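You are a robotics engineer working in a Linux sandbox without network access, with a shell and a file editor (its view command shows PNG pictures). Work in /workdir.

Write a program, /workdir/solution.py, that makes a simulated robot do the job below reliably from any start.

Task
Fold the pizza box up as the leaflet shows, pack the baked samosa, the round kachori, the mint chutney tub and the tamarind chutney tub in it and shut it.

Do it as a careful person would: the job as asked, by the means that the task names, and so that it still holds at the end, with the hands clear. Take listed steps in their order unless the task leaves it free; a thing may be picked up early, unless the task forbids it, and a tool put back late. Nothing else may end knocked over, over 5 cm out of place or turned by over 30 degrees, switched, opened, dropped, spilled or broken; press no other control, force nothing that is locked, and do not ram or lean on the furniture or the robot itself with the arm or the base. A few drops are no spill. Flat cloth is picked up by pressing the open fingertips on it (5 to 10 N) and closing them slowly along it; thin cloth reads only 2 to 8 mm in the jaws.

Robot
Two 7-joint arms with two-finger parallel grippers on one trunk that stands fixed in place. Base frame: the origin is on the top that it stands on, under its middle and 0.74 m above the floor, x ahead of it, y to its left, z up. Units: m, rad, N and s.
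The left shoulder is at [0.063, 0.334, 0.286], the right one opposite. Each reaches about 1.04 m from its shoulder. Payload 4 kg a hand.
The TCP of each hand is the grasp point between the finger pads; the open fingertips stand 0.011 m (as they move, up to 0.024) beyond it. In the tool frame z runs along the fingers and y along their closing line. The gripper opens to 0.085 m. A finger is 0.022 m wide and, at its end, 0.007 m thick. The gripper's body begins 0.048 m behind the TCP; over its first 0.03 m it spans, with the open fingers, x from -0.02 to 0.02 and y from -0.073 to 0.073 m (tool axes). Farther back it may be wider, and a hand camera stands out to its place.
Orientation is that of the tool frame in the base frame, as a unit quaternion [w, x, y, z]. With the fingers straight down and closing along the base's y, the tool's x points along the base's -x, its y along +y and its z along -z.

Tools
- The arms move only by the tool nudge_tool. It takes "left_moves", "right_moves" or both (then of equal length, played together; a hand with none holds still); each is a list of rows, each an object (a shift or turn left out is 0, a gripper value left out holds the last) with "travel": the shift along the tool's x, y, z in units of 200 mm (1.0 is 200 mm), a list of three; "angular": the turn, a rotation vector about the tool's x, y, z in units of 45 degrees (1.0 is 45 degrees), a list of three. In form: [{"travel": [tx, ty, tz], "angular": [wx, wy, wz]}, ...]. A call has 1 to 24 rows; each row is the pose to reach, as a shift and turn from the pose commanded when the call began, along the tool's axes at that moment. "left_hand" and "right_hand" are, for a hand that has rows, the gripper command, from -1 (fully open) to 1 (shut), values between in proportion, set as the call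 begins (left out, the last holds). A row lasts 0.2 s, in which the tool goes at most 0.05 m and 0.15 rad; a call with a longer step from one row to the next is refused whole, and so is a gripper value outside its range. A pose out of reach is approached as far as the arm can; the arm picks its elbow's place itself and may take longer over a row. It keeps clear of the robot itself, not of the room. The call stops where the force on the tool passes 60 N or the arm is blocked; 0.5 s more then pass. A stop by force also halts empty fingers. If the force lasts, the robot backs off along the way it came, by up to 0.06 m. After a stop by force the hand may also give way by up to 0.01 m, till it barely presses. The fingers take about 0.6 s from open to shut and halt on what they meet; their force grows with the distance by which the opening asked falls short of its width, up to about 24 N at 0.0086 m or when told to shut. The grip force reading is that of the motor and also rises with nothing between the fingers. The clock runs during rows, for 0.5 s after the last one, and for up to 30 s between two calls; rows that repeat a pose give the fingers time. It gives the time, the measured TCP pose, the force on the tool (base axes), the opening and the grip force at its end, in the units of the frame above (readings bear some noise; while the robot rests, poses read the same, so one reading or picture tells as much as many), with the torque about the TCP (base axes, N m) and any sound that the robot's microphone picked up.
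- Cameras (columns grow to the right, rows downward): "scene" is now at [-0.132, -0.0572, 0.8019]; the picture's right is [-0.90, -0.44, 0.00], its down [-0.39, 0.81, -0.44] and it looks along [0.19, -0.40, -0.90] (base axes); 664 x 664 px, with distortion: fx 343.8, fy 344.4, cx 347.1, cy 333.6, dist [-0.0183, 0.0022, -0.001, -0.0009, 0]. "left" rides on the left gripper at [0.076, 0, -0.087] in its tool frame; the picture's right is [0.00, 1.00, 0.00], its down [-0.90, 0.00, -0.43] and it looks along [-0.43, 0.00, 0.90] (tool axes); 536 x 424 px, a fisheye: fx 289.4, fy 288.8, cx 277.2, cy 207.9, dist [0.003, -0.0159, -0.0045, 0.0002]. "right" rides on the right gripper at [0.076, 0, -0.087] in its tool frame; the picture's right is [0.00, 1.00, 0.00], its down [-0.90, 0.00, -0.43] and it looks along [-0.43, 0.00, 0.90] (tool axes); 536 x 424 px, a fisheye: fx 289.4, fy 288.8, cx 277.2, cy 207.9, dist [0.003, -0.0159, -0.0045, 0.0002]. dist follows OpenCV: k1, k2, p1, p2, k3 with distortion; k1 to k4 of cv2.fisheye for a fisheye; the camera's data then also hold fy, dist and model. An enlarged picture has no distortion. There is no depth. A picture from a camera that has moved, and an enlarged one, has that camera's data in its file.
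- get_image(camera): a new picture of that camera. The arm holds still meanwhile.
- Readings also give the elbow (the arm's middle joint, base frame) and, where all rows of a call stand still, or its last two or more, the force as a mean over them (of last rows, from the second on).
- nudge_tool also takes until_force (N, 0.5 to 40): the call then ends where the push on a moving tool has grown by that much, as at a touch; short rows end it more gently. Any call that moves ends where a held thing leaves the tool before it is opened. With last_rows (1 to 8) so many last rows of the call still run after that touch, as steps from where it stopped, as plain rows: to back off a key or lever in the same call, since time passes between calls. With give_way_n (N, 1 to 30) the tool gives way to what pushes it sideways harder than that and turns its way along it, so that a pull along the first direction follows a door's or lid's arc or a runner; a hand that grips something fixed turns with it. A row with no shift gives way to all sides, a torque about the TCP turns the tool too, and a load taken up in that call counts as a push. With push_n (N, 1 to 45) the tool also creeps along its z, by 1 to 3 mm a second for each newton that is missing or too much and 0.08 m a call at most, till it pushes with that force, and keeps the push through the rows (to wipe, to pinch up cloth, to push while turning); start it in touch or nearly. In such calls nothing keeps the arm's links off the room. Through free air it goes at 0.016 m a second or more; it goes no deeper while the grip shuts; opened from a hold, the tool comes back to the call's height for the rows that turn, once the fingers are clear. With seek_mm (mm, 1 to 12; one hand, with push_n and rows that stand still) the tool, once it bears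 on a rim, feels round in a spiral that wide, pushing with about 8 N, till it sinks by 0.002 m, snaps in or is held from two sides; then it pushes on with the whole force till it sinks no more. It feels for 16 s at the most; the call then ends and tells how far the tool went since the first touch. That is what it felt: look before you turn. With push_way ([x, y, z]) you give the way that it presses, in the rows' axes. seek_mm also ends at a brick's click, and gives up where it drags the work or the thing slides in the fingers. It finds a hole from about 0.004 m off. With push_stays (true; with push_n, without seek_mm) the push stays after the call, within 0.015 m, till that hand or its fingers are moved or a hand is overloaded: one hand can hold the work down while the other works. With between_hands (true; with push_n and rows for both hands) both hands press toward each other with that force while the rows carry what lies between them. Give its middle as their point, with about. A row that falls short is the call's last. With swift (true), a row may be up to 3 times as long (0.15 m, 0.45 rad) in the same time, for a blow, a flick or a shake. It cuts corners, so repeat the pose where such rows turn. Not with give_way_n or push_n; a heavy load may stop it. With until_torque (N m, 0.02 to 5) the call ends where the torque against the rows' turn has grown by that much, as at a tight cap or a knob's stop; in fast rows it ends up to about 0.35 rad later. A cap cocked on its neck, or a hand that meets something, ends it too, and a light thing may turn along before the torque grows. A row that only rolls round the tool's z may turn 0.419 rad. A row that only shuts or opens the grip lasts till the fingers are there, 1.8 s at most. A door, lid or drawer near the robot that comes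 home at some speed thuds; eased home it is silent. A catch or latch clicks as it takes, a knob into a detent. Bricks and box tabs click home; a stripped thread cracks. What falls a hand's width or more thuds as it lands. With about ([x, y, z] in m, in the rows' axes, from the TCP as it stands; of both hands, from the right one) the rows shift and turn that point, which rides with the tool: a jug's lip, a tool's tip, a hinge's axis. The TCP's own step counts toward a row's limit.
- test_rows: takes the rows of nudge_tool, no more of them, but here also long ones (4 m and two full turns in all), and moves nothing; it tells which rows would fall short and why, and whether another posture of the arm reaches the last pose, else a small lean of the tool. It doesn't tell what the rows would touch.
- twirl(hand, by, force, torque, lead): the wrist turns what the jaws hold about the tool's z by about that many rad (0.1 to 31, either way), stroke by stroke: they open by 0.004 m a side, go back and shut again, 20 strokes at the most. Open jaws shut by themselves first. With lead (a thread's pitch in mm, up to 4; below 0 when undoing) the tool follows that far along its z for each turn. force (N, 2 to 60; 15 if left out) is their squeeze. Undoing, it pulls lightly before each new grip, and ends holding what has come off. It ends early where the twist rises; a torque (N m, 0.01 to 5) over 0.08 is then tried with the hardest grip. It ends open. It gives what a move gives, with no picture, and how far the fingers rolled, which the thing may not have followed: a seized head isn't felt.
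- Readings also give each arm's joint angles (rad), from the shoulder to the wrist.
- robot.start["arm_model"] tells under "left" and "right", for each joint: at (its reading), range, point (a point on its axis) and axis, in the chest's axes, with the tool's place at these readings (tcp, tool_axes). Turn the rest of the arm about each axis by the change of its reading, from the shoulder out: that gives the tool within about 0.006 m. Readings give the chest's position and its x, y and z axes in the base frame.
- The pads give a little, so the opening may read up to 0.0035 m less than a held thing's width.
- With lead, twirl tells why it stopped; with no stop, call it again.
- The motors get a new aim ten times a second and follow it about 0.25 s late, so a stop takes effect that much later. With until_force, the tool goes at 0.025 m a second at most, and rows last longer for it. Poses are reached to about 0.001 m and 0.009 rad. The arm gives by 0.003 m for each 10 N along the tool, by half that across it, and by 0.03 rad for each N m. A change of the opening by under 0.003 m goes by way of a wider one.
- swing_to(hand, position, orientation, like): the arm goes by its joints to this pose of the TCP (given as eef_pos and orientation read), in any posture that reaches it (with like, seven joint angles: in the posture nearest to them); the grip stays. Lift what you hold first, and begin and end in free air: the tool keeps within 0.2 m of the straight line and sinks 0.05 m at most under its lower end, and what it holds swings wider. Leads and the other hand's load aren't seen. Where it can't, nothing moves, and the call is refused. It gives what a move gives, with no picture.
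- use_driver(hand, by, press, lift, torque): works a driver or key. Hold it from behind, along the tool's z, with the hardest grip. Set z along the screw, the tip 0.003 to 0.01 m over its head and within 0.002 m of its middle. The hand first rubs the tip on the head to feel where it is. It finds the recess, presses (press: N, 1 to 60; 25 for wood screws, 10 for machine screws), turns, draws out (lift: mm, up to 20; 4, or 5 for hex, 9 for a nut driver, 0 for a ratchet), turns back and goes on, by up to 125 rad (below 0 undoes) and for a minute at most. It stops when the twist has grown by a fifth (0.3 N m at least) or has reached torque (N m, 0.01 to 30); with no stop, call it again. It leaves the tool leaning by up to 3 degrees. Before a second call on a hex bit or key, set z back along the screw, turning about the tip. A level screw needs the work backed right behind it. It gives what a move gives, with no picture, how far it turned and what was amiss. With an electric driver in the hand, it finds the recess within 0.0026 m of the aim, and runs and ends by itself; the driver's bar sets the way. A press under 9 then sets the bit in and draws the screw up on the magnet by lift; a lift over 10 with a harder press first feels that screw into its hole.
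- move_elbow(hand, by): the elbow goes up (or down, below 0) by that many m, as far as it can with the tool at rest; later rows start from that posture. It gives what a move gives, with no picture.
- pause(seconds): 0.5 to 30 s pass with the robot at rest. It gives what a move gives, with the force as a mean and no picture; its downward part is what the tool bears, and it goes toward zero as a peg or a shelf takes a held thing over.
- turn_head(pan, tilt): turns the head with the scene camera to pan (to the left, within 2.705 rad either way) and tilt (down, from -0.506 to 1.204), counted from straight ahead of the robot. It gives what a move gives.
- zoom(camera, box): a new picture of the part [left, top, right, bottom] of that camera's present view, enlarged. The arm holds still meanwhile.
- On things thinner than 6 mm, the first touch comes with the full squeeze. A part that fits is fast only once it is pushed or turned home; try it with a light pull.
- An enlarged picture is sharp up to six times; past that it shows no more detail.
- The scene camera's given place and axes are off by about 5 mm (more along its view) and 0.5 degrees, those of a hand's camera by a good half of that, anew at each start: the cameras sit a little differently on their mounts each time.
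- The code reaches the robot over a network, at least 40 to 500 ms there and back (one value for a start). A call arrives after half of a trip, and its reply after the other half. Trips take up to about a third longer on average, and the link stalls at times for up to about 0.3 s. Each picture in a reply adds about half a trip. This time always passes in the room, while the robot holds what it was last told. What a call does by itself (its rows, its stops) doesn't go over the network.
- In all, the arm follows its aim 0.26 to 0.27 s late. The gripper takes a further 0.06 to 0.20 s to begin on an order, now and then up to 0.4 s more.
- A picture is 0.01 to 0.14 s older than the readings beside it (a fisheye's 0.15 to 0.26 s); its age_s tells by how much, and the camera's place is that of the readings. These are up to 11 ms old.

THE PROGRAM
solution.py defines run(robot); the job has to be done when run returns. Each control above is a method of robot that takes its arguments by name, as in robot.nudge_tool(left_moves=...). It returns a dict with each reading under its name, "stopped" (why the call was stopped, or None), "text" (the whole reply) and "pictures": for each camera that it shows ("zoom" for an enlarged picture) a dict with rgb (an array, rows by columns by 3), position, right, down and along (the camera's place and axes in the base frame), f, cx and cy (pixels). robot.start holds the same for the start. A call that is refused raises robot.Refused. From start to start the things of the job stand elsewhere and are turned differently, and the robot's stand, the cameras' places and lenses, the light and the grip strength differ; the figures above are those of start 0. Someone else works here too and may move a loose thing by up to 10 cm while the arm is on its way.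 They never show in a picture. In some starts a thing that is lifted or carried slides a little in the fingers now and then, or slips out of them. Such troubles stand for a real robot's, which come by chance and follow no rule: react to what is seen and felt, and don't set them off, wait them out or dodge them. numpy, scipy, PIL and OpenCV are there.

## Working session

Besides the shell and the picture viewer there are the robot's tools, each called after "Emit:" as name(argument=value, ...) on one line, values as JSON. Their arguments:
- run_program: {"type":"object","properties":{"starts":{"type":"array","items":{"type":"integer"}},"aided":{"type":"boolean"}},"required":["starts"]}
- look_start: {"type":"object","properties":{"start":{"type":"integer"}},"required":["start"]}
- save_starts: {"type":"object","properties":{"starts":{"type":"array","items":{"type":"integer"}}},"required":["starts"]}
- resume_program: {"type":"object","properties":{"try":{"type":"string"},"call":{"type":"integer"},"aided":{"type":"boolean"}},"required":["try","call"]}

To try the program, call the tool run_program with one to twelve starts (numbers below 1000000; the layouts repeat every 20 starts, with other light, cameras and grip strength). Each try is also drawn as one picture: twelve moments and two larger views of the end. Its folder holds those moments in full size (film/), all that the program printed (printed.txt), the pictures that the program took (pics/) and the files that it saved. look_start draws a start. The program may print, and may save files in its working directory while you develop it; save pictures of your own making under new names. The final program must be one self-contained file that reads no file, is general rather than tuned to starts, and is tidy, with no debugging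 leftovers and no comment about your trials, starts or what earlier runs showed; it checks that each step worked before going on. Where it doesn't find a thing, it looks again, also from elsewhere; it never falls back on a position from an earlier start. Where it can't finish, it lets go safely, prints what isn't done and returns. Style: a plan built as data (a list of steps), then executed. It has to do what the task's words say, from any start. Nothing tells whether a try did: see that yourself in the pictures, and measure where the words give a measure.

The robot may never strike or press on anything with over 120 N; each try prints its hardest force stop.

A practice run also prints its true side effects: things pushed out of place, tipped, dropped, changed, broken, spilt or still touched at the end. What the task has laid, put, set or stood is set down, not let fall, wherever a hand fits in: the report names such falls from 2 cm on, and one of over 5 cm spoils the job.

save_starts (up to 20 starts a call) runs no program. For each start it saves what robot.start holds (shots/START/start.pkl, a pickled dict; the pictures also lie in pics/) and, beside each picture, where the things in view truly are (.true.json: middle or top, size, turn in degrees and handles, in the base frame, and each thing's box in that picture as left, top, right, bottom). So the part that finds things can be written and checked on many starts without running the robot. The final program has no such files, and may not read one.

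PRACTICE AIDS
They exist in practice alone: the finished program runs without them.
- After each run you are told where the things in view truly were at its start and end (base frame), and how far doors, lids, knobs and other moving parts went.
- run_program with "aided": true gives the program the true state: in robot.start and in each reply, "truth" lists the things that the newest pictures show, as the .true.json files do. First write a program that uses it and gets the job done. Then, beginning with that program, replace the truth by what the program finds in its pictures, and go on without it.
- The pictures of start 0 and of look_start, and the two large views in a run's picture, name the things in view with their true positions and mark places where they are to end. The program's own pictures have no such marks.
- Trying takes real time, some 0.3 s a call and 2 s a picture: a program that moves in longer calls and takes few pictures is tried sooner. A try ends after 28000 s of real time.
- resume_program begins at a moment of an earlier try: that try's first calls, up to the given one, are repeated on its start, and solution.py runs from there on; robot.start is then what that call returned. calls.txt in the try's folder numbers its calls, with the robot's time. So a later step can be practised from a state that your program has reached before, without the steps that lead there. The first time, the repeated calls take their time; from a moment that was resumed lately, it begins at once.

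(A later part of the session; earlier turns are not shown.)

Emit:
run_program(starts=[149,152,153,155,156,146,148,154,158,145], aided=true)

```text
start 149: the program ran to its end; ended at 1329 s after 704 calls; force stops 0; side effects: none; picture: runs/049_start149/film.png
truly, at the start (base frame, m): pizza box middle [0.282, -0.629, 0.002], turned -172.0 degrees; baked samosa middle [0.269, -0.36, 0.013], turned 152.0 degrees; pizza box inside top [0.282, -0.631, 0.003], turned -172.0 degrees; round kachori middle [0.176, -0.362, 0.014], turned -123.0 degrees; mint chutney tub middle [0.356, -0.322, 0.016], turned -6.0 degrees; tamarind chutney tub middle [0.225, -0.259, 0.016], turned 66.0 degrees; brown cone lid middle [0.295, 0.015, 0.01], turned 90.0 degrees; pink cone lid middle [0.295, -0.075, 0.01], turned 90.0 degrees; chocolate kulfi cone middle [0.19, -0.03, 0.056], turned 90.0 degrees; pistachio kulfi cone middle [0.19, 0.035, 0.056], turned 90.0 degrees; mango kulfi cone middle [0.19, -0.095, 0.056], turned 90.0 degrees; jamun kulfi cone middle [0.19, 0.1, 0.056], turned 90.0 degrees; rose kulfi cone middle [0.19, -0.16, 0.056], turned 90.0 degrees; cone holder middle [0.19, -0.03, 0.026], turned 90.0 degrees; pizza box left side middle [0.398, -0.612, 0.002], turned to 0.0 degrees (shut 90.0, open 0.0); pizza box left front ear middle [0.38, -0.491, 0.002], turned to -0.0 degrees (shut 90.0, open 0.0)
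truly, at the end (base frame, m): pizza box middle [0.26, -0.514, 0.002], turned -23.0 degrees; baked samosa middle [0.07, -0.777, 0.013], turned 136.0 degrees; pizza box inside top [0.261, -0.513, 0.003], turned -23.0 degrees; round kachori middle [0.07, -0.15, 0.014], turned 165.0 degrees; mint chutney tub middle [0.162, -0.841, 0.016], turned -52.0 degrees; tamarind chutney tub middle [0.066, 0.149, 0.016], turned 65.0 degrees; rose kulfi cone middle [0.19, -0.16, 0.056], turned 90.0 degrees; pizza box left back ear middle [0.24, -0.398, 0.028], turned to 78.7 degrees (shut 90.0, open 0.0); pizza box left lid wing middle [0.257, -0.249, 0.002], turned to 0.0 degrees (shut 90.0, open 0.0); pizza box left side middle [0.175, -0.478, 0.027], turned to 87.6 degrees (shut 90.0, open 0.0); pizza box right side middle [0.344, -0.551, 0.027], turned to 89.9 degrees (shut 90.0, open 0.0); pizza box left front ear middle [0.167, -0.563, 0.028], turned to 114.8 degrees (shut 90.0, open 0.0); pizza box right front ear middle [0.288, -0.614, 0.027], turned to 115.9 degrees (shut 90.0, open 0.0); pizza box lid middle [0.354, -0.295, 0.002], turned to 0.0 degrees (shut 90.0, open 0.0); pizza box back wall middle [0.308, -0.402, 0.002], turned to -0.0 degrees (shut 90.0, open 0.0); pizza box right back ear middle [0.357, -0.45, 0.027], turned to 81.6 degrees (shut 90.0, open 0.0)
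truly, parts that move: pizza box left side turns from 90 (shut) to 0 (open) degrees: 0 at the start, 0 to 161.3 on the way, 87.6 at the end; pizza box left front ear turns from 90 (shut) to 0 (open) degrees: -0 at the start, -78.8 to 158.2 on the way, 114.8 at the end; pizza box front wall turns from 90 (shut) to 0 (open) degrees: -0 at the start, -0 to 56.2 on the way, 5.5 at the end; pizza box wall top turns from 90 (shut) to 0 (open) degrees: -0 at the start, -0.1 to 156.3 on the way, 154.7 at the end; pizza box inner wall turns from 90 (shut) to 0 (open) degrees: -0 at the start, -0 to 25.6 on the way, 21.2 at the end; pizza box back wall turns from 90 (shut) to 0 (open) degrees: -0 at the start, -0.2 to 0.4 on the way, -0 at the end; pizza box left back ear turns from 90 (shut) to 0 (open) degrees: 0 at the start, -78.9 to 156.2 on the way, 78.7 at the end; pizza box right side turns from 90 (shut) to 0 (open) degrees: 0 at the start, 0 to 160.5 on the way, 89.9 at the end
Setback: its edge slipped off the finger
Setback: the right side did not stay folded
Setback: the front wall did not stay folded
Setback: the front wall did not stay folded
Setback: the front wall did not stay folded
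Setback: the front wall did not stay folded
Setback: the front wall did not stay folded
Setback: the front wall did not stay folded
Setback: the front wall did not stay folded

start 152: the program ran to its end; ended at 1649 s after 818 calls; force stops 0; side effects: none; picture: runs/049_start152/film.png
truly, at the start (base frame, m): pizza box middle [0.186, -0.532, 0.002], turned 171.0 degrees; baked samosa middle [0.211, -0.254, 0.013], turned -60.0 degrees; pizza box inside top [0.186, -0.534, 0.003], turned 171.0 degrees; round kachori middle [0.362, -0.249, 0.014], turned -175.0 degrees; mint chutney tub middle [0.028, -0.135, 0.016], turned -169.0 degrees; tamarind chutney tub middle [0.346, -0.149, 0.016], turned 110.0 degrees; rose kulfi cone middle [0.19, 0.04, 0.056], turned 90.0 degrees; mango kulfi cone middle [0.19, 0.105, 0.056], turned 90.0 degrees; pink cone lid middle [0.295, 0.125, 0.01], turned 90.0 degrees; chocolate kulfi cone middle [0.19, 0.17, 0.056], turned 90.0 degrees; pizza box left side middle [0.302, -0.551, 0.002], turned to 0.0 degrees (shut 90.0, open 0.0); brown cone lid middle [0.295, 0.215, 0.01], turned 90.0 degrees; cone holder middle [0.19, 0.17, 0.026], turned 90.0 degrees; pizza box left front ear middle [0.321, -0.43, 0.002], turned to -0.0 degrees (shut 90.0, open 0.0); pizza box left back ear middle [0.282, -0.671, 0.002], turned to 0.0 degrees (shut 90.0, open 0.0); pistachio kulfi cone middle [0.19, 0.235, 0.056], turned 90.0 degrees
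truly, at the end (base frame, m): pizza box middle [0.31, -0.413, 0.002], turned -12.0 degrees; baked samosa middle [0.049, -0.566, 0.013], turned -106.0 degrees; pizza box inside top [0.31, -0.411, 0.003], turned -12.0 degrees; round kachori middle [0.282, -0.721, 0.014], turned 144.0 degrees; mint chutney tub middle [0.132, -0.661, 0.016], turned 101.0 degrees; tamarind chutney tub middle [0.069, 0.121, 0.016], turned 20.0 degrees; pizza box left side middle [0.22, -0.393, 0.027], turned to 88.6 degrees (shut 90.0, open 0.0); pizza box right side middle [0.399, -0.432, 0.027], turned to 89.9 degrees (shut 90.0, open 0.0); pizza box left front ear middle [0.229, -0.478, 0.028], turned to 115.6 degrees (shut 90.0, open 0.0); pizza box right front ear middle [0.357, -0.505, 0.027], turned to 116.4 degrees (shut 90.0, open 0.0); pizza box left back ear middle [0.268, -0.303, 0.028], turned to 80.3 degrees (shut 90.0, open 0.0); pizza box right back ear middle [0.392, -0.331, 0.027], turned to 81.3 degrees (shut 90.0, open 0.0); pizza box inner wall middle [0.286, -0.526, 0.009], turned to 21.3 degrees (shut 90.0, open 0.0); pizza box front wall middle [0.284, -0.532, 0.004], turned to 6.5 degrees (shut 90.0, open 0.0); pizza box wall top middle [0.28, -0.553, 0.009], turned to 152.8 degrees (shut 90.0, open 0.0); pizza box back wall middle [0.335, -0.293, 0.002], turned to -0.0 degrees (shut 90.0, open 0.0)
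truly, parts that move: pizza box left side turns from 90 (shut) to 0 (open) degrees: 0 at the start, 0 to 161.2 on the way, 88.6 at the end; pizza box left front ear turns from 90 (shut) to 0 (open) degrees: -0 at the start, -78.9 to 156.5 on the way, 115.6 at the end; pizza box left back ear turns from 90 (shut) to 0 (open) degrees: 0 at the start, -78.9 to 158.2 on the way, 80.3 at the end; pizza box inner wall turns from 90 (shut) to 0 (open) degrees: 0 at the start, 0 to 27.2 on the way, 21.3 at the end; pizza box wall top turns from 90 (shut) to 0 (open) degrees: -0 at the start, -0 to 155.5 on the way, 152.8 at the end; pizza box front wall turns from 90 (shut) to 0 (open) degrees: -0 at the start, -1.1 to 63.9 on the way, 6.5 at the end; pizza box back wall turns from 90 (shut) to 0 (open) degrees: -0 at the start, -0.4 to 0.3 on the way, -0 at the end; pizza box left lid wing turns from 90 (shut) to 0 (open) degrees: 0 at the start, 0 to 0 on the way, 0 at the end
Setback: the front wall did not stay folded
Setback: the front wall did not stay folded
Setback: the front wall did not stay folded
Setback: the front wall did not stay folded
Setback: the front wall did not stay folded
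Setback: the front wall did not stay folded
Setback: the front wall did not stay folded
Setback: the front wall did not stay folded

start 153: the program ran to its end; ended at 1697 s after 777 calls; force stops 0; side effects: none; picture: runs/049_start153/film.png
truly, at the start (base frame, m): pizza box middle [0.27, -0.238, 0.002], turned 171.0 degrees; baked samosa middle [0.245, -0.006, 0.013], turned -109.0 degrees; pizza box inside top [0.269, -0.24, 0.003], turned 171.0 degrees; round kachori middle [0.119, 0.114, 0.014], turned -120.0 degrees; mint chutney tub middle [0.227, 0.092, 0.016], turned 62.0 degrees; tamarind chutney tub middle [0.164, 0.242, 0.016], turned -52.0 degrees; pizza box left side middle [0.385, -0.257, 0.002], turned to -0.0 degrees (shut 90.0, open 0.0); pizza box left back ear middle [0.366, -0.377, 0.002], turned to 0.0 degrees (shut 90.0, open 0.0); pizza box left front ear middle [0.404, -0.136, 0.002], turned to -0.0 degrees (shut 90.0, open 0.0); pizza box back wall middle [0.25, -0.359, 0.002], turned to -0.0 degrees (shut 90.0, open 0.0); pizza box front wall middle [0.289, -0.118, 0.002], turned to -0.0 degrees (shut 90.0, open 0.0); pizza box left lid wing middle [0.337, -0.495, 0.002], turned to 0.0 degrees (shut 90.0, open 0.0); pizza box inner wall middle [0.298, -0.061, 0.002], turned to -0.0 degrees (shut 90.0, open 0.0); pizza box wall top middle [0.293, -0.089, 0.002], turned to -0.0 degrees (shut 90.0, open 0.0); rose kulfi cone middle [0.19, 0.34, 0.056], turned 90.0 degrees; pizza box lid middle [0.232, -0.475, 0.002], turned to 0.0 degrees (shut 90.0, open 0.0)
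truly, at the end (base frame, m): pizza box middle [0.277, 0.072, 0.002], turned 165.0 degrees; baked samosa middle [0.249, -0.451, 0.013], turned -47.0 degrees; pizza box inside top [0.277, 0.07, 0.003], turned 165.0 degrees; round kachori middle [0.07, 0.149, 0.014], turned -140.0 degrees; mint chutney tub middle [0.34, -0.483, 0.016], turned 61.0 degrees; tamarind chutney tub middle [0.192, -0.543, 0.016], turned -52.0 degrees; pizza box left back ear middle [0.314, -0.039, 0.028], turned to 81.3 degrees (shut 90.0, open 0.0); pizza box right back ear middle [0.191, -0.006, 0.027], turned to 82.0 degrees (shut 90.0, open 0.0); pizza box back wall middle [0.246, -0.046, 0.002], turned to -0.2 degrees (shut 90.0, open 0.0); pizza box right side middle [0.188, 0.096, 0.027], turned to 89.3 degrees (shut 90.0, open 0.0); pizza box left side middle [0.366, 0.049, 0.027], turned to 88.5 degrees (shut 90.0, open 0.0); pizza box lid middle [0.216, -0.159, 0.002], turned to 0.2 degrees (shut 90.0, open 0.0); pizza box left lid wing middle [0.319, -0.19, 0.002], turned to 0.1 degrees (shut 90.0, open 0.0); pizza box right lid wing middle [0.111, -0.135, 0.002], turned to 0.0 degrees (shut 90.0, open 0.0); jamun kulfi cone middle [0.19, 0.6, 0.056], turned 90.0 degrees; pizza box left front ear middle [0.361, 0.133, 0.028], turned to 115.2 degrees (shut 90.0, open 0.0)
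truly, parts that move: pizza box left side turns from 90 (shut) to 0 (open) degrees: -0 at the start, -0 to 161.6 on the way, 88.5 at the end; pizza box left back ear turns from 90 (shut) to 0 (open) degrees: 0 at the start, -78.9 to 159.3 on the way, 81.3 at the end; pizza box left front ear turns from 90 (shut) to 0 (open) degrees: -0 at the start, -78.9 to 156.7 on the way, 115.2 at the end; pizza box back wall turns from 90 (shut) to 0 (open) degrees: -0 at the start, -0.5 to 0.3 on the way, -0.2 at the end; pizza box front wall turns from 90 (shut) to 0 (open) degrees: -0 at the start, -0.1 to 58.8 on the way, 5.5 at the end; pizza box left lid wing turns from 90 (shut) to 0 (open) degrees: 0 at the start, 0 to 0.1 on the way, 0.1 at the end; pizza box inner wall turns from 90 (shut) to 0 (open) degrees: -0 at the start, -0 to 25.6 on the way, 20.2 at the end; pizza box wall top turns from 90 (shut) to 0 (open) degrees: -0 at the start, -0 to 156.5 on the way, 154.7 at the end
Setback: its edge slipped off the finger
Setback: the right side did not stay folded
Setback: the front wall did not stay folded
Setback: the front wall did not stay folded
Setback: the front wall did not stay folded
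Setback: the front wall did not stay folded
Setback: the front wall did not stay folded
Setback: the front wall did not stay folded
Setback: the front wall did not stay folded

start 155: the program ran to its end; ended at 967 s after 468 calls; force stops 1, the hardest at 60 N; side effects: none; picture: runs/049_start155/film.png
truly, at the start (base frame, m): pizza box middle [0.201, -0.502, 0.002], turned 170.0 degrees; baked samosa middle [0.322, -0.184, 0.013], turned -27.0 degrees; pizza box inside top [0.201, -0.504, 0.003], turned 170.0 degrees; round kachori middle [0.094, -0.191, 0.014], turned 160.0 degrees; mint chutney tub middle [0.237, -0.204, 0.016], turned -10.0 degrees; tamarind chutney tub middle [0.245, -0.079, 0.016], turned -62.0 degrees; pizza box left side middle [0.316, -0.523, 0.002], turned to 0.0 degrees (shut 90.0, open 0.0); pizza box left front ear middle [0.337, -0.402, 0.002], turned to -0.0 degrees (shut 90.0, open 0.0); pizza box left back ear middle [0.295, -0.642, 0.002], turned to 0.0 degrees (shut 90.0, open 0.0); pizza box front wall middle [0.222, -0.382, 0.002], turned to -0.0 degrees (shut 90.0, open 0.0); pizza box back wall middle [0.18, -0.623, 0.002], turned to -0.0 degrees (shut 90.0, open 0.0); pizza box wall top middle [0.227, -0.353, 0.002], turned to -0.0 degrees (shut 90.0, open 0.0); pizza box left lid wing middle [0.265, -0.76, 0.002], turned to 0.0 degrees (shut 90.0, open 0.0); pizza box inner wall middle [0.232, -0.326, 0.002], turned to 0.0 degrees (shut 90.0, open 0.0); pink cone lid middle [0.295, 0.125, 0.01], turned 90.0 degrees
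truly, at the end (base frame, m): pizza box middle [0.352, -0.307, 0.002], turned 172.0 degrees; pizza box inside top [0.351, -0.309, 0.003], turned 172.0 degrees; pizza box wall top middle [0.364, -0.215, 0.053], turned to 84.1 degrees (shut 90.0, open 0.0); pizza box lid middle [0.351, -0.314, 0.049], turned to 93.9 degrees (shut 90.0, open 0.0); pizza box inner wall middle [0.363, -0.219, 0.028], turned to 95.0 degrees (shut 90.0, open 0.0); pizza box front wall middle [0.364, -0.212, 0.027], turned to 89.5 degrees (shut 90.0, open 0.0); pizza box lid flap middle [0.363, -0.223, 0.025], turned to 85.9 degrees (shut 90.0, open 0.0); pizza box right lid wing middle [0.269, -0.3, 0.029], turned to 100.7 degrees (shut 90.0, open 0.0); pizza box left lid wing middle [0.434, -0.322, 0.029], turned to 100.6 degrees (shut 90.0, open 0.0); pizza box back wall middle [0.339, -0.404, 0.027], turned to 88.1 degrees (shut 90.0, open 0.0); pizza box right side middle [0.261, -0.295, 0.027], turned to 89.7 degrees (shut 90.0, open 0.0); pizza box left side middle [0.442, -0.32, 0.027], turned to 89.7 degrees (shut 90.0, open 0.0); rose kulfi cone middle [0.19, 0.04, 0.056], turned 90.0 degrees; mango kulfi cone middle [0.19, 0.105, 0.056], turned 90.0 degrees
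truly, parts that move: pizza box left side turns from 90 (shut) to 0 (open) degrees: 0 at the start, 0 to 161 on the way, 89.7 at the end; pizza box left front ear turns from 90 (shut) to 0 (open) degrees: -0 at the start, -78.7 to 156.1 on the way, 89.6 at the end; pizza box left back ear turns from 90 (shut) to 0 (open) degrees: 0 at the start, -78.7 to 161.3 on the way, 94.1 at the end; pizza box front wall turns from 90 (shut) to 0 (open) degrees: -0 at the start, -0 to 90.7 on the way, 89.5 at the end; pizza box back wall turns from 90 (shut) to 0 (open) degrees: -0 at the start, -0.4 to 90.6 on the way, 88.1 at the end; pizza box wall top turns from 90 (shut) to 0 (open) degrees: -0 at the start, -0.1 to 98 on the way, 84.1 at the end; pizza box left lid wing turns from 90 (shut) to 0 (open) degrees: 0 at the start, 0 to 172 on the way, 100.6 at the end; pizza box inner wall turns from 90 (shut) to 0 (open) degrees: 0 at the start, -0.1 to 108.5 on the way, 95 at the end
Setback: the right hand did not arrive: stopped in row 7 (right hand): the force on the tool passed its limit at 60 N (the readings are from after the stop); the commanded pose is now the measured one
The box is folded, packed and shut.

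start 156: the program ran to its end; ended at 1015 s after 500 calls; force stops 0; side effects: none; picture: runs/049_start156/film.png
truly, at the start (base frame, m): pizza box middle [0.225, -0.689, 0.002], turned -159.0 degrees; baked samosa middle [0.328, -0.235, 0.013], turned 67.0 degrees; pizza box inside top [0.226, -0.691, 0.003], turned -159.0 degrees; round kachori middle [0.223, -0.3, 0.014], turned 13.0 degrees; mint chutney tub middle [0.291, -0.396, 0.016], turned -130.0 degrees; tamarind chutney tub middle [0.19, -0.411, 0.016], turned 142.0 degrees; chocolate kulfi cone middle [0.19, -0.03, 0.056], turned 90.0 degrees; pink cone lid middle [0.295, -0.075, 0.01], turned 90.0 degrees; mango kulfi cone middle [0.19, -0.095, 0.056], turned 90.0 degrees; brown cone lid middle [0.295, 0.015, 0.01], turned 90.0 degrees; pistachio kulfi cone middle [0.19, 0.035, 0.056], turned 90.0 degrees; rose kulfi cone middle [0.19, -0.16, 0.056], turned 90.0 degrees; pizza box left side middle [0.335, -0.648, 0.002], turned to 0.0 degrees (shut 90.0, open 0.0); pizza box left front ear middle [0.291, -0.533, 0.002], turned to -0.0 degrees (shut 90.0, open 0.0); cone holder middle [0.19, -0.03, 0.026], turned 90.0 degrees; jamun kulfi cone middle [0.19, 0.1, 0.056], turned 90.0 degrees
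truly, at the end (base frame, m): pizza box middle [0.329, -0.263, 0.002], turned 164.0 degrees; pizza box inside top [0.329, -0.265, 0.003], turned 164.0 degrees; pizza box wall top middle [0.355, -0.174, 0.053], turned to 80.7 degrees (shut 90.0, open 0.0); pizza box lid middle [0.327, -0.27, 0.049], turned to 94.3 degrees (shut 90.0, open 0.0); pizza box inner wall middle [0.354, -0.177, 0.029], turned to 98.4 degrees (shut 90.0, open 0.0); pizza box front wall middle [0.356, -0.17, 0.027], turned to 89.5 degrees (shut 90.0, open 0.0); pizza box lid flap middle [0.353, -0.182, 0.025], turned to 85.5 degrees (shut 90.0, open 0.0); rose kulfi cone middle [0.19, -0.16, 0.056], turned 90.0 degrees; pizza box right lid wing middle [0.248, -0.245, 0.029], turned to 100.0 degrees (shut 90.0, open 0.0); pizza box left lid wing middle [0.409, -0.291, 0.029], turned to 99.6 degrees (shut 90.0, open 0.0); pizza box right side middle [0.241, -0.238, 0.027], turned to 89.8 degrees (shut 90.0, open 0.0); pizza box back wall middle [0.302, -0.357, 0.027], turned to 87.7 degrees (shut 90.0, open 0.0); pizza box left side middle [0.417, -0.289, 0.027], turned to 89.9 degrees (shut 90.0, open 0.0); mango kulfi cone middle [0.19, -0.095, 0.056], turned 90.0 degrees; pink cone lid middle [0.295, -0.075, 0.01], turned 90.0 degrees; chocolate kulfi cone middle [0.19, -0.03, 0.056], turned 90.0 degrees
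truly, parts that move: pizza box left side turns from 90 (shut) to 0 (open) degrees: 0 at the start, 0 to 155.5 on the way, 89.9 at the end; pizza box left front ear turns from 90 (shut) to 0 (open) degrees: -0 at the start, -54.2 to 156.5 on the way, 89.6 at the end; pizza box left back ear turns from 90 (shut) to 0 (open) degrees: 0 at the start, -61.2 to 161.5 on the way, 94.9 at the end; pizza box inner wall turns from 90 (shut) to 0 (open) degrees: 0 at the start, 0 to 109.8 on the way, 98.4 at the end; pizza box wall top turns from 90 (shut) to 0 (open) degrees: -0 at the start, -0 to 98 on the way, 80.7 at the end; pizza box front wall turns from 90 (shut) to 0 (open) degrees: -0 at the start, -0 to 90.8 on the way, 89.5 at the end; pizza box back wall turns from 90 (shut) to 0 (open) degrees: -0 at the start, -0 to 90.6 on the way, 87.7 at the end; pizza box right side turns from 90 (shut) to 0 (open) degrees: 0 at the start, 0 to 160.9 on the way, 89.8 at the end
Setback: the mint chutney tub is not in the jaws
The box is folded, packed and shut.

start 146: the program ran to its end; ended at 1158 s after 601 calls; force stops 0; side effects: none; picture: runs/049_start146/film.png
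truly, at the start (base frame, m): pizza box middle [0.229, -0.205, 0.002], turned 40.0 degrees; baked samosa middle [0.391, -0.587, 0.013], turned 84.0 degrees; pizza box inside top [0.227, -0.204, 0.003], turned 40.0 degrees; round kachori middle [0.312, -0.436, 0.014], turned -15.0 degrees; mint chutney tub middle [0.189, -0.515, 0.016], turned 85.0 degrees; tamarind chutney tub middle [0.439, -0.362, 0.016], turned 166.0 degrees; rose kulfi cone middle [0.53, -0.587, 0.056], turned -45.0 degrees; mango kulfi cone middle [0.576, -0.633, 0.056], turned -45.0 degrees; chocolate kulfi cone middle [0.622, -0.679, 0.056], turned -45.0 degrees; pink cone lid middle [0.516, -0.721, 0.01], turned -45.0 degrees; cone holder middle [0.622, -0.679, 0.026], turned -45.0 degrees; box leaflet middle [0.391, -0.011, 0.133], turned -50.0 degrees; pistachio kulfi cone middle [0.668, -0.725, 0.056], turned -45.0 degrees; brown cone lid middle [0.58, -0.785, 0.01], turned -45.0 degrees; jamun kulfi cone middle [0.714, -0.771, 0.056], turned -45.0 degrees; pizza box inner wall middle [0.345, -0.342, 0.002], turned to 0.0 degrees (shut 90.0, open 0.0)
truly, at the end (base frame, m): pizza box lid middle [0.269, -0.277, 0.049], turned to 93.8 degrees (shut 90.0, open 0.0); pizza box right lid wing middle [0.189, -0.254, 0.029], turned to 100.0 degrees (shut 90.0, open 0.0); pizza box wall top middle [0.294, -0.18, 0.053], turned to 85.9 degrees (shut 90.0, open 0.0); pizza box right side middle [0.182, -0.249, 0.027], turned to 89.9 degrees (shut 90.0, open 0.0); pizza box inner wall middle [0.293, -0.184, 0.028], turned to 93.2 degrees (shut 90.0, open 0.0); pizza box back wall middle [0.247, -0.365, 0.027], turned to 88.3 degrees (shut 90.0, open 0.0); pizza box lid flap middle [0.292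, -0.188, 0.025], turned to 86.1 degrees (shut 90.0, open 0.0); pizza box front wall middle [0.294, -0.177, 0.027], turned to 89.5 degrees (shut 90.0, open 0.0); pizza box left side middle [0.36, -0.293, 0.027], turned to 90.2 degrees (shut 90.0, open 0.0); box leaflet middle [0.391, -0.011, 0.133], turned -50.0 degrees; rose kulfi cone middle [0.53, -0.587, 0.056], turned -45.0 degrees; mango kulfi cone middle [0.576, -0.633, 0.056], turned -45.0 degrees
truly, parts that move: pizza box inner wall turns from 90 (shut) to 0 (open) degrees: 0 at the start, 0 to 110.1 on the way, 93.2 at the end; pizza box right front ear turns from 90 (shut) to 0 (open) degrees: -0 at the start, -56.6 to 158.4 on the way, 89.6 at the end; pizza box right back ear turns from 90 (shut) to 0 (open) degrees: 0 at the start, -63.8 to 170.5 on the way, 95.5 at the end; pizza box right side turns from 90 (shut) to 0 (open) degrees: 0 at the start, 0 to 156.3 on the way, 89.9 at the end; pizza box right lid wing turns from 90 (shut) to 0 (open) degrees: 0 at the start, 0 to 172 on the way, 100 at the end; pizza box wall top turns from 90 (shut) to 0 (open) degrees: -0 at the start, -0 to 97.3 on the way, 85.9 at the end; pizza box front wall turns from 90 (shut) to 0 (open) degrees: -0 at the start, -0 to 91.2 on the way, 89.5 at the end; pizza box left front ear turns from 90 (shut) to 0 (open) degrees: -0 at the start, -78.9 to 159.1 on the way, 89.6 at the end
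Setback: the back wall did not stay folded
Setback: the hands have no room to fold the back wall
The box is folded, packed and shut.

start 148: the program ran to its end; ended at 892 s after 447 calls; force stops 0; side effects: none; picture: runs/049_start148/film.png
truly, at the start (base frame, m): pizza box middle [0.244, -0.486, 0.002], turned -162.0 degrees; baked samosa middle [0.236, -0.061, 0.013], turned 86.0 degrees; pizza box inside top [0.245, -0.488, 0.003], turned -162.0 degrees; round kachori middle [0.121, -0.229, 0.014], turned 93.0 degrees; mint chutney tub middle [0.336, -0.199, 0.016], turned 100.0 degrees; tamarind chutney tub middle [0.115, -0.156, 0.016], turned 0.0 degrees; rose kulfi cone middle [0.19, 0.04, 0.056], turned 90.0 degrees; mango kulfi cone middle [0.19, 0.105, 0.056], turned 90.0 degrees; pink cone lid middle [0.295, 0.125, 0.01], turned 90.0 degrees; chocolate kulfi cone middle [0.19, 0.17, 0.056], turned 90.0 degrees; pizza box left side middle [0.356, -0.451, 0.002], turned to 0.0 degrees (shut 90.0, open 0.0); pizza box left back ear middle [0.393, -0.567, 0.002], turned to 0.0 degrees (shut 90.0, open 0.0); brown cone lid middle [0.295, 0.215, 0.01], turned 90.0 degrees; cone holder middle [0.19, 0.17, 0.026], turned 90.0 degrees; pizza box back wall middle [0.281, -0.603, 0.002], turned to -0.0 degrees (shut 90.0, open 0.0); pistachio kulfi cone middle [0.19, 0.235, 0.056], turned 90.0 degrees
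truly, at the end (base frame, m): pizza box middle [0.363, -0.286, 0.002], turned 173.0 degrees; pizza box inside top [0.363, -0.288, 0.003], turned 173.0 degrees; pizza box wall top middle [0.375, -0.194, 0.053], turned to 84.4 degrees (shut 90.0, open 0.0); pizza box lid middle [0.362, -0.293, 0.049], turned to 93.7 degrees (shut 90.0, open 0.0); pizza box inner wall middle [0.375, -0.198, 0.028], turned to 94.8 degrees (shut 90.0, open 0.0); pizza box front wall middle [0.376, -0.19, 0.027], turned to 89.5 degrees (shut 90.0, open 0.0); pizza box lid flap middle [0.374, -0.202, 0.025], turned to 86.2 degrees (shut 90.0, open 0.0); pizza box left lid wing middle [0.446, -0.301, 0.029], turned to 99.8 degrees (shut 90.0, open 0.0); pizza box back wall middle [0.351, -0.383, 0.027], turned to 88.3 degrees (shut 90.0, open 0.0); pizza box right lid wing middle [0.28, -0.279, 0.029], turned to 100.1 degrees (shut 90.0, open 0.0); pizza box left side middle [0.454, -0.298, 0.027], turned to 89.7 degrees (shut 90.0, open 0.0); pizza box right side middle [0.273, -0.275, 0.027], turned to 89.9 degrees (shut 90.0, open 0.0); rose kulfi cone middle [0.19, 0.04, 0.056], turned 90.0 degrees; mango kulfi cone middle [0.19, 0.105, 0.056], turned 90.0 degrees; pink cone lid middle [0.295, 0.125, 0.01], turned 90.0 degrees
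truly, parts that move: pizza box left side turns from 90 (shut) to 0 (open) degrees: 0 at the start, 0 to 156 on the way, 89.7 at the end; pizza box left back ear turns from 90 (shut) to 0 (open) degrees: 0 at the start, -63 to 162.8 on the way, 95.4 at the end; pizza box back wall turns from 90 (shut) to 0 (open) degrees: -0 at the start, -0.1 to 90.7 on the way, 88.3 at the end; pizza box left front ear turns from 90 (shut) to 0 (open) degrees: -0 at the start, -55.3 to 162.6 on the way, 89.6 at the end; pizza box left lid wing turns from 90 (shut) to 0 (open) degrees: 0 at the start, 0 to 172 on the way, 99.8 at the end; pizza box front wall turns from 90 (shut) to 0 (open) degrees: -0 at the start, -0 to 90.7 on the way, 89.5 at the end; pizza box wall top turns from 90 (shut) to 0 (open) degrees: -0 at the start, -0 to 98.1 on the way, 84.4 at the end; pizza box inner wall turns from 90 (shut) to 0 (open) degrees: 0 at the start, 0 to 109.6 on the way, 94.8 at the end
The box is folded, packed and shut.

start 154: the program ran to its end; ended at 1496 s after 665 calls; force stops 0; side effects: none; picture: runs/049_start154/film.png
truly, at the start (base frame, m): pizza box middle [0.156, -0.715, 0.002], turned -174.0 degrees; baked samosa middle [0.256, -0.463, 0.013], turned -115.0 degrees; pizza box inside top [0.156, -0.717, 0.003], turned -174.0 degrees; round kachori middle [0.218, -0.264, 0.014], turned 96.0 degrees; mint chutney tub middle [0.351, -0.612, 0.016], turned 50.0 degrees; tamarind chutney tub middle [0.348, -0.452, 0.016], turned -151.0 degrees; brown cone lid middle [0.295, 0.015, 0.01], turned 90.0 degrees; pink cone lid middle [0.295, -0.075, 0.01], turned 90.0 degrees; chocolate kulfi cone middle [0.19, -0.03, 0.056], turned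 90.0 degrees; pistachio kulfi cone middle [0.19, 0.035, 0.056], turned 90.0 degrees; mango kulfi cone middle [0.19, -0.095, 0.056], turned 90.0 degrees; jamun kulfi cone middle [0.19, 0.1, 0.056], turned 90.0 degrees; cone holder middle [0.19, -0.03, 0.026], turned 90.0 degrees; rose kulfi cone middle [0.19, -0.16, 0.056], turned 90.0 degrees; pizza box left front ear middle [0.261, -0.582, 0.002], turned to -0.0 degrees (shut 90.0, open 0.0); pizza box left side middle [0.273, -0.704, 0.002], turned to 0.0 degrees (shut 90.0, open 0.0)
truly, at the end (base frame, m): pizza box middle [0.283, -0.466, 0.002], turned -22.0 degrees; baked samosa middle [0.076, -0.906, 0.013], turned -120.0 degrees; pizza box inside top [0.283, -0.464, 0.003], turned -22.0 degrees; round kachori middle [0.068, -0.119, 0.014], turned 105.0 degrees; mint chutney tub middle [0.071, 0.092, 0.016], turned 51.0 degrees; tamarind chutney tub middle [0.073, -0.209, 0.016], turned 165.0 degrees; pizza box left back ear middle [0.259, -0.351, 0.028], turned to 80.6 degrees (shut 90.0, open 0.0); pizza box right back ear middle [0.377, -0.399, 0.027], turned to 83.2 degrees (shut 90.0, open 0.0); pizza box back wall middle [0.328, -0.352, 0.002], turned to -0.0 degrees (shut 90.0, open 0.0); pizza box left side middle [0.197, -0.431, 0.027], turned to 87.4 degrees (shut 90.0, open 0.0); pizza box right side middle [0.368, -0.5, 0.027], turned to 89.7 degrees (shut 90.0, open 0.0); pizza box left front ear middle [0.191, -0.516, 0.028], turned to 115.0 degrees (shut 90.0, open 0.0); pizza box right front ear middle [0.314, -0.564, 0.027], turned to 116.2 degrees (shut 90.0, open 0.0); rose kulfi cone middle [0.19, -0.16, 0.056], turned 90.0 degrees; pizza box lid middle [0.372, -0.243, 0.002], turned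 to -0.0 degrees (shut 90.0, open 0.0); pizza box left lid wing middle [0.273, -0.201, 0.002], turned to 0.0 degrees (shut 90.0, open 0.0)
truly, parts that move: pizza box left front ear turns from 90 (shut) to 0 (open) degrees: -0 at the start, -78.9 to 155.1 on the way, 115 at the end; pizza box left side turns from 90 (shut) to 0 (open) degrees: 0 at the start, 0 to 161.5 on the way, 87.4 at the end; pizza box inner wall turns from 90 (shut) to 0 (open) degrees: 0 at the start, 0 to 29 on the way, 21.7 at the end; pizza box wall top turns from 90 (shut) to 0 (open) degrees: 0 at the start, 0 to 155 on the way, 154 at the end; pizza box front wall turns from 90 (shut) to 0 (open) degrees: -0 at the start, -0.1 to 65.6 on the way, 6 at the end; pizza box left back ear turns from 90 (shut) to 0 (open) degrees: 0 at the start, -78.8 to 156.9 on the way, 80.6 at the end; pizza box back wall turns from 90 (shut) to 0 (open) degrees: -0 at the start, -0.2 to 0.4 on the way, -0 at the end; pizza box left lid wing turns from 90 (shut) to 0 (open) degrees: 0 at the start, 0 to 0.1 on the way, 0 at the end
Setback: its edge slipped off the finger
Setback: the right side did not stay folded
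Setback: its edge slipped off the finger
Setback: the right side did not stay folded
Setback: the left hand did not arrive: out of reach
Setback: the right front ear did not stay folded
Setback: the front wall did not stay folded
Setback: the front wall did not stay folded
Setback: the front wall did not stay folded
Setback: the front wall did not stay folded
Setback: the front wall did not stay folded

start 158: the program ran to its end; ended at 1123 s after 509 calls; force stops 0; side effects: none; picture: runs/049_start158/film.png
truly, at the start (base frame, m): pizza box middle [0.167, 0.166, 0.002], turned 0.0 degrees; baked samosa middle [0.147, -0.156, 0.013], turned -70.0 degrees; pizza box inside top [0.167, 0.168, 0.003], turned 0.0 degrees; round kachori middle [0.243, -0.298, 0.014], turned 97.0 degrees; mint chutney tub middle [0.029, -0.189, 0.016], turned 150.0 degrees; tamarind chutney tub middle [0.145, -0.268, 0.016], turned -35.0 degrees; box leaflet middle [0.446, 0.278, 0.133], turned -100.0 degrees; mango kulfi cone middle [0.16, -0.455, 0.056], turned -90.0 degrees; chocolate kulfi cone middle [0.16, -0.52, 0.056], turned -90.0 degrees; rose kulfi cone middle [0.16, -0.39, 0.056], turned -90.0 degrees; pistachio kulfi cone middle [0.16, -0.585, 0.056], turned -90.0 degrees; pizza box right front ear middle [0.283, 0.043, 0.002], turned to -0.0 degrees (shut 90.0, open 0.0); jamun kulfi cone middle [0.16, -0.65, 0.056], turned -90.0 degrees; cone holder middle [0.16, -0.52, 0.026], turned -90.0 degrees; pizza box right side middle [0.284, 0.166, 0.002], turned to 0.0 degrees (shut 90.0, open 0.0)
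truly, at the end (base frame, m): pizza box inside top [0.396, -0.41, 0.003], turned -10.0 degrees; pizza box lid middle [0.397, -0.405, 0.049], turned to 93.9 degrees (shut 90.0, open 0.0); pizza box wall top middle [0.38, -0.504, 0.053], turned to 85.8 degrees (shut 90.0, open 0.0); pizza box back wall middle [0.413, -0.315, 0.027], turned to 88.2 degrees (shut 90.0, open 0.0); pizza box right lid wing middle [0.479, -0.422, 0.029], turned to 100.4 degrees (shut 90.0, open 0.0); pizza box left lid wing middle [0.314, -0.393, 0.029], turned to 98.3 degrees (shut 90.0, open 0.0); pizza box inner wall middle [0.381, -0.5, 0.028], turned to 93.4 degrees (shut 90.0, open 0.0); pizza box lid flap middle [0.382, -0.496, 0.025], turned to 86.0 degrees (shut 90.0, open 0.0); pizza box right side middle [0.486, -0.427, 0.027], turned to 89.9 degrees (shut 90.0, open 0.0); pizza box left side middle [0.306, -0.396, 0.027], turned to 89.8 degrees (shut 90.0, open 0.0); pizza box front wall middle [0.38, -0.507, 0.027], turned to 89.5 degrees (shut 90.0, open 0.0); rose kulfi cone middle [0.16, -0.39, 0.056], turned -90.0 degrees; mango kulfi cone middle [0.16, -0.455, 0.056], turned -90.0 degrees; chocolate kulfi cone middle [0.16, -0.52, 0.056], turned -90.0 degrees; pistachio kulfi cone middle [0.16, -0.585, 0.056], turned -90.0 degrees; cone holder middle [0.16, -0.52, 0.026], turned -90.0 degrees
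truly, parts that move: pizza box right front ear turns from 90 (shut) to 0 (open) degrees: -0 at the start, -74.4 to 159.7 on the way, 89.6 at the end; pizza box right side turns from 90 (shut) to 0 (open) degrees: 0 at the start, 0 to 160.5 on the way, 89.9 at the end; pizza box front wall turns from 90 (shut) to 0 (open) degrees: -0 at the start, -0 to 90.8 on the way, 89.5 at the end; pizza box right back ear turns from 90 (shut) to 0 (open) degrees: 0 at the start, -77.2 to 159.8 on the way, 92 at the end; pizza box wall top turns from 90 (shut) to 0 (open) degrees: -0 at the start, -0 to 98 on the way, 85.8 at the end; pizza box inner wall turns from 90 (shut) to 0 (open) degrees: 0 at the start, 0 to 109 on the way, 93.4 at the end; pizza box back wall turns from 90 (shut) to 0 (open) degrees: -0 at the start, -0.1 to 90.5 on the way, 88.2 at the end; pizza box left side turns from 90 (shut) to 0 (open) degrees: 0 at the start, 0 to 160.1 on the way, 89.8 at the end
The box is folded, packed and shut.

start 145: the program ran to its end; ended at 1101 s after 509 calls; force stops 0; side effects: none; picture: runs/049_start145/film.png
truly, at the start (base frame, m): pizza box middle [0.202, -0.785, 0.002], turned 162.0 degrees; baked samosa middle [0.197, -0.498, 0.013], turned 30.0 degrees; pizza box inside top [0.202, -0.786, 0.003], turned 162.0 degrees; round kachori middle [0.29, -0.45, 0.014], turned -104.0 degrees; mint chutney tub middle [0.193, -0.337, 0.016], turned -132.0 degrees; tamarind chutney tub middle [0.303, -0.327, 0.016], turned -55.0 degrees; box leaflet middle [-0.063, -0.661, 0.133], turned 84.0 degrees; chocolate kulfi cone middle [0.19, -0.03, 0.056], turned 90.0 degrees; pink cone lid middle [0.295, -0.075, 0.01], turned 90.0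 degrees; brown cone lid middle [0.295, 0.015, 0.01], turned 90.0 degrees; pizza box right side middle [0.091, -0.749, 0.002], turned to 0.0 degrees (shut 90.0, open 0.0); mango kulfi cone middle [0.19, -0.095, 0.056], turned 90.0 degrees; pizza box right back ear middle [0.054, -0.865, 0.002], turned to 0.0 degrees (shut 90.0, open 0.0); pistachio kulfi cone middle [0.19, 0.035, 0.056], turned 90.0 degrees; rose kulfi cone middle [0.19, -0.16, 0.056], turned 90.0 degrees; jamun kulfi cone middle [0.19, 0.1, 0.056], turned 90.0 degrees
truly, at the end (base frame, m): pizza box inside top [0.347, -0.253, 0.003], turned -172.0 degrees; pizza box wall top middle [0.334, -0.159, 0.053], turned to 84.9 degrees (shut 90.0, open 0.0); pizza box lid middle [0.347, -0.258, 0.049], turned to 93.9 degrees (shut 90.0, open 0.0); pizza box inner wall middle [0.335, -0.163, 0.028], turned to 94.2 degrees (shut 90.0, open 0.0); pizza box front wall middle [0.334, -0.156, 0.027], turned to 89.5 degrees (shut 90.0, open 0.0); pizza box lid flap middle [0.335, -0.167, 0.025], turned to 85.9 degrees (shut 90.0, open 0.0); rose kulfi cone middle [0.19, -0.16, 0.056], turned 90.0 degrees; pizza box back wall middle [0.36, -0.348, 0.027], turned to 88.1 degrees (shut 90.0, open 0.0); pizza box left lid wing middle [0.43, -0.244, 0.029], turned to 100.9 degrees (shut 90.0, open 0.0); pizza box right lid wing middle [0.264, -0.267, 0.029], turned to 100.3 degrees (shut 90.0, open 0.0); pizza box left side middle [0.437, -0.239, 0.027], turned to 89.9 degrees (shut 90.0, open 0.0); pizza box right side middle [0.256, -0.264, 0.027], turned to 89.7 degrees (shut 90.0, open 0.0); mango kulfi cone middle [0.19, -0.095, 0.056], turned 90.0 degrees; pink cone lid middle [0.295, -0.075, 0.01], turned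 90.0 degrees; chocolate kulfi cone middle [0.19, -0.03, 0.056], turned 90.0 degrees; cone holder middle [0.19, -0.03, 0.026], turned 90.0 degrees
truly, parts that move: pizza box right side turns from 90 (shut) to 0 (open) degrees: 0 at the start, 0 to 160.9 on the way, 89.7 at the end; pizza box right back ear turns from 90 (shut) to 0 (open) degrees: 0 at the start, -78.4 to 162.8 on the way, 94.1 at the end; pizza box back wall turns from 90 (shut) to 0 (open) degrees: -0 at the start, -0.2 to 90.6 on the way, 88.1 at the end; pizza box right front ear turns from 90 (shut) to 0 (open) degrees: -0 at the start, -78.4 to 157.7 on the way, 89.6 at the end; pizza box right lid wing turns from 90 (shut) to 0 (open) degrees: 0 at the start, 0 to 172 on the way, 100.3 at the end; pizza box inner wall turns from 90 (shut) to 0 (open) degrees: 0 at the start, 0 to 109.3 on the way, 94.2 at the end; pizza box wall top turns from 90 (shut) to 0 (open) degrees: -0 at the start, -0 to 97.1 on the way, 84.9 at the end; pizza box left front ear turns from 90 (shut) to 0 (open) degrees: -0 at the start, -78.9 to 154.3 on the way, 89.6 at the end
Setback: the left hand did not arrive: stopped in row 3 (left hand): the held thing left the tool; the commanded pose is now the measured one
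The box is folded, packed and shut.
```

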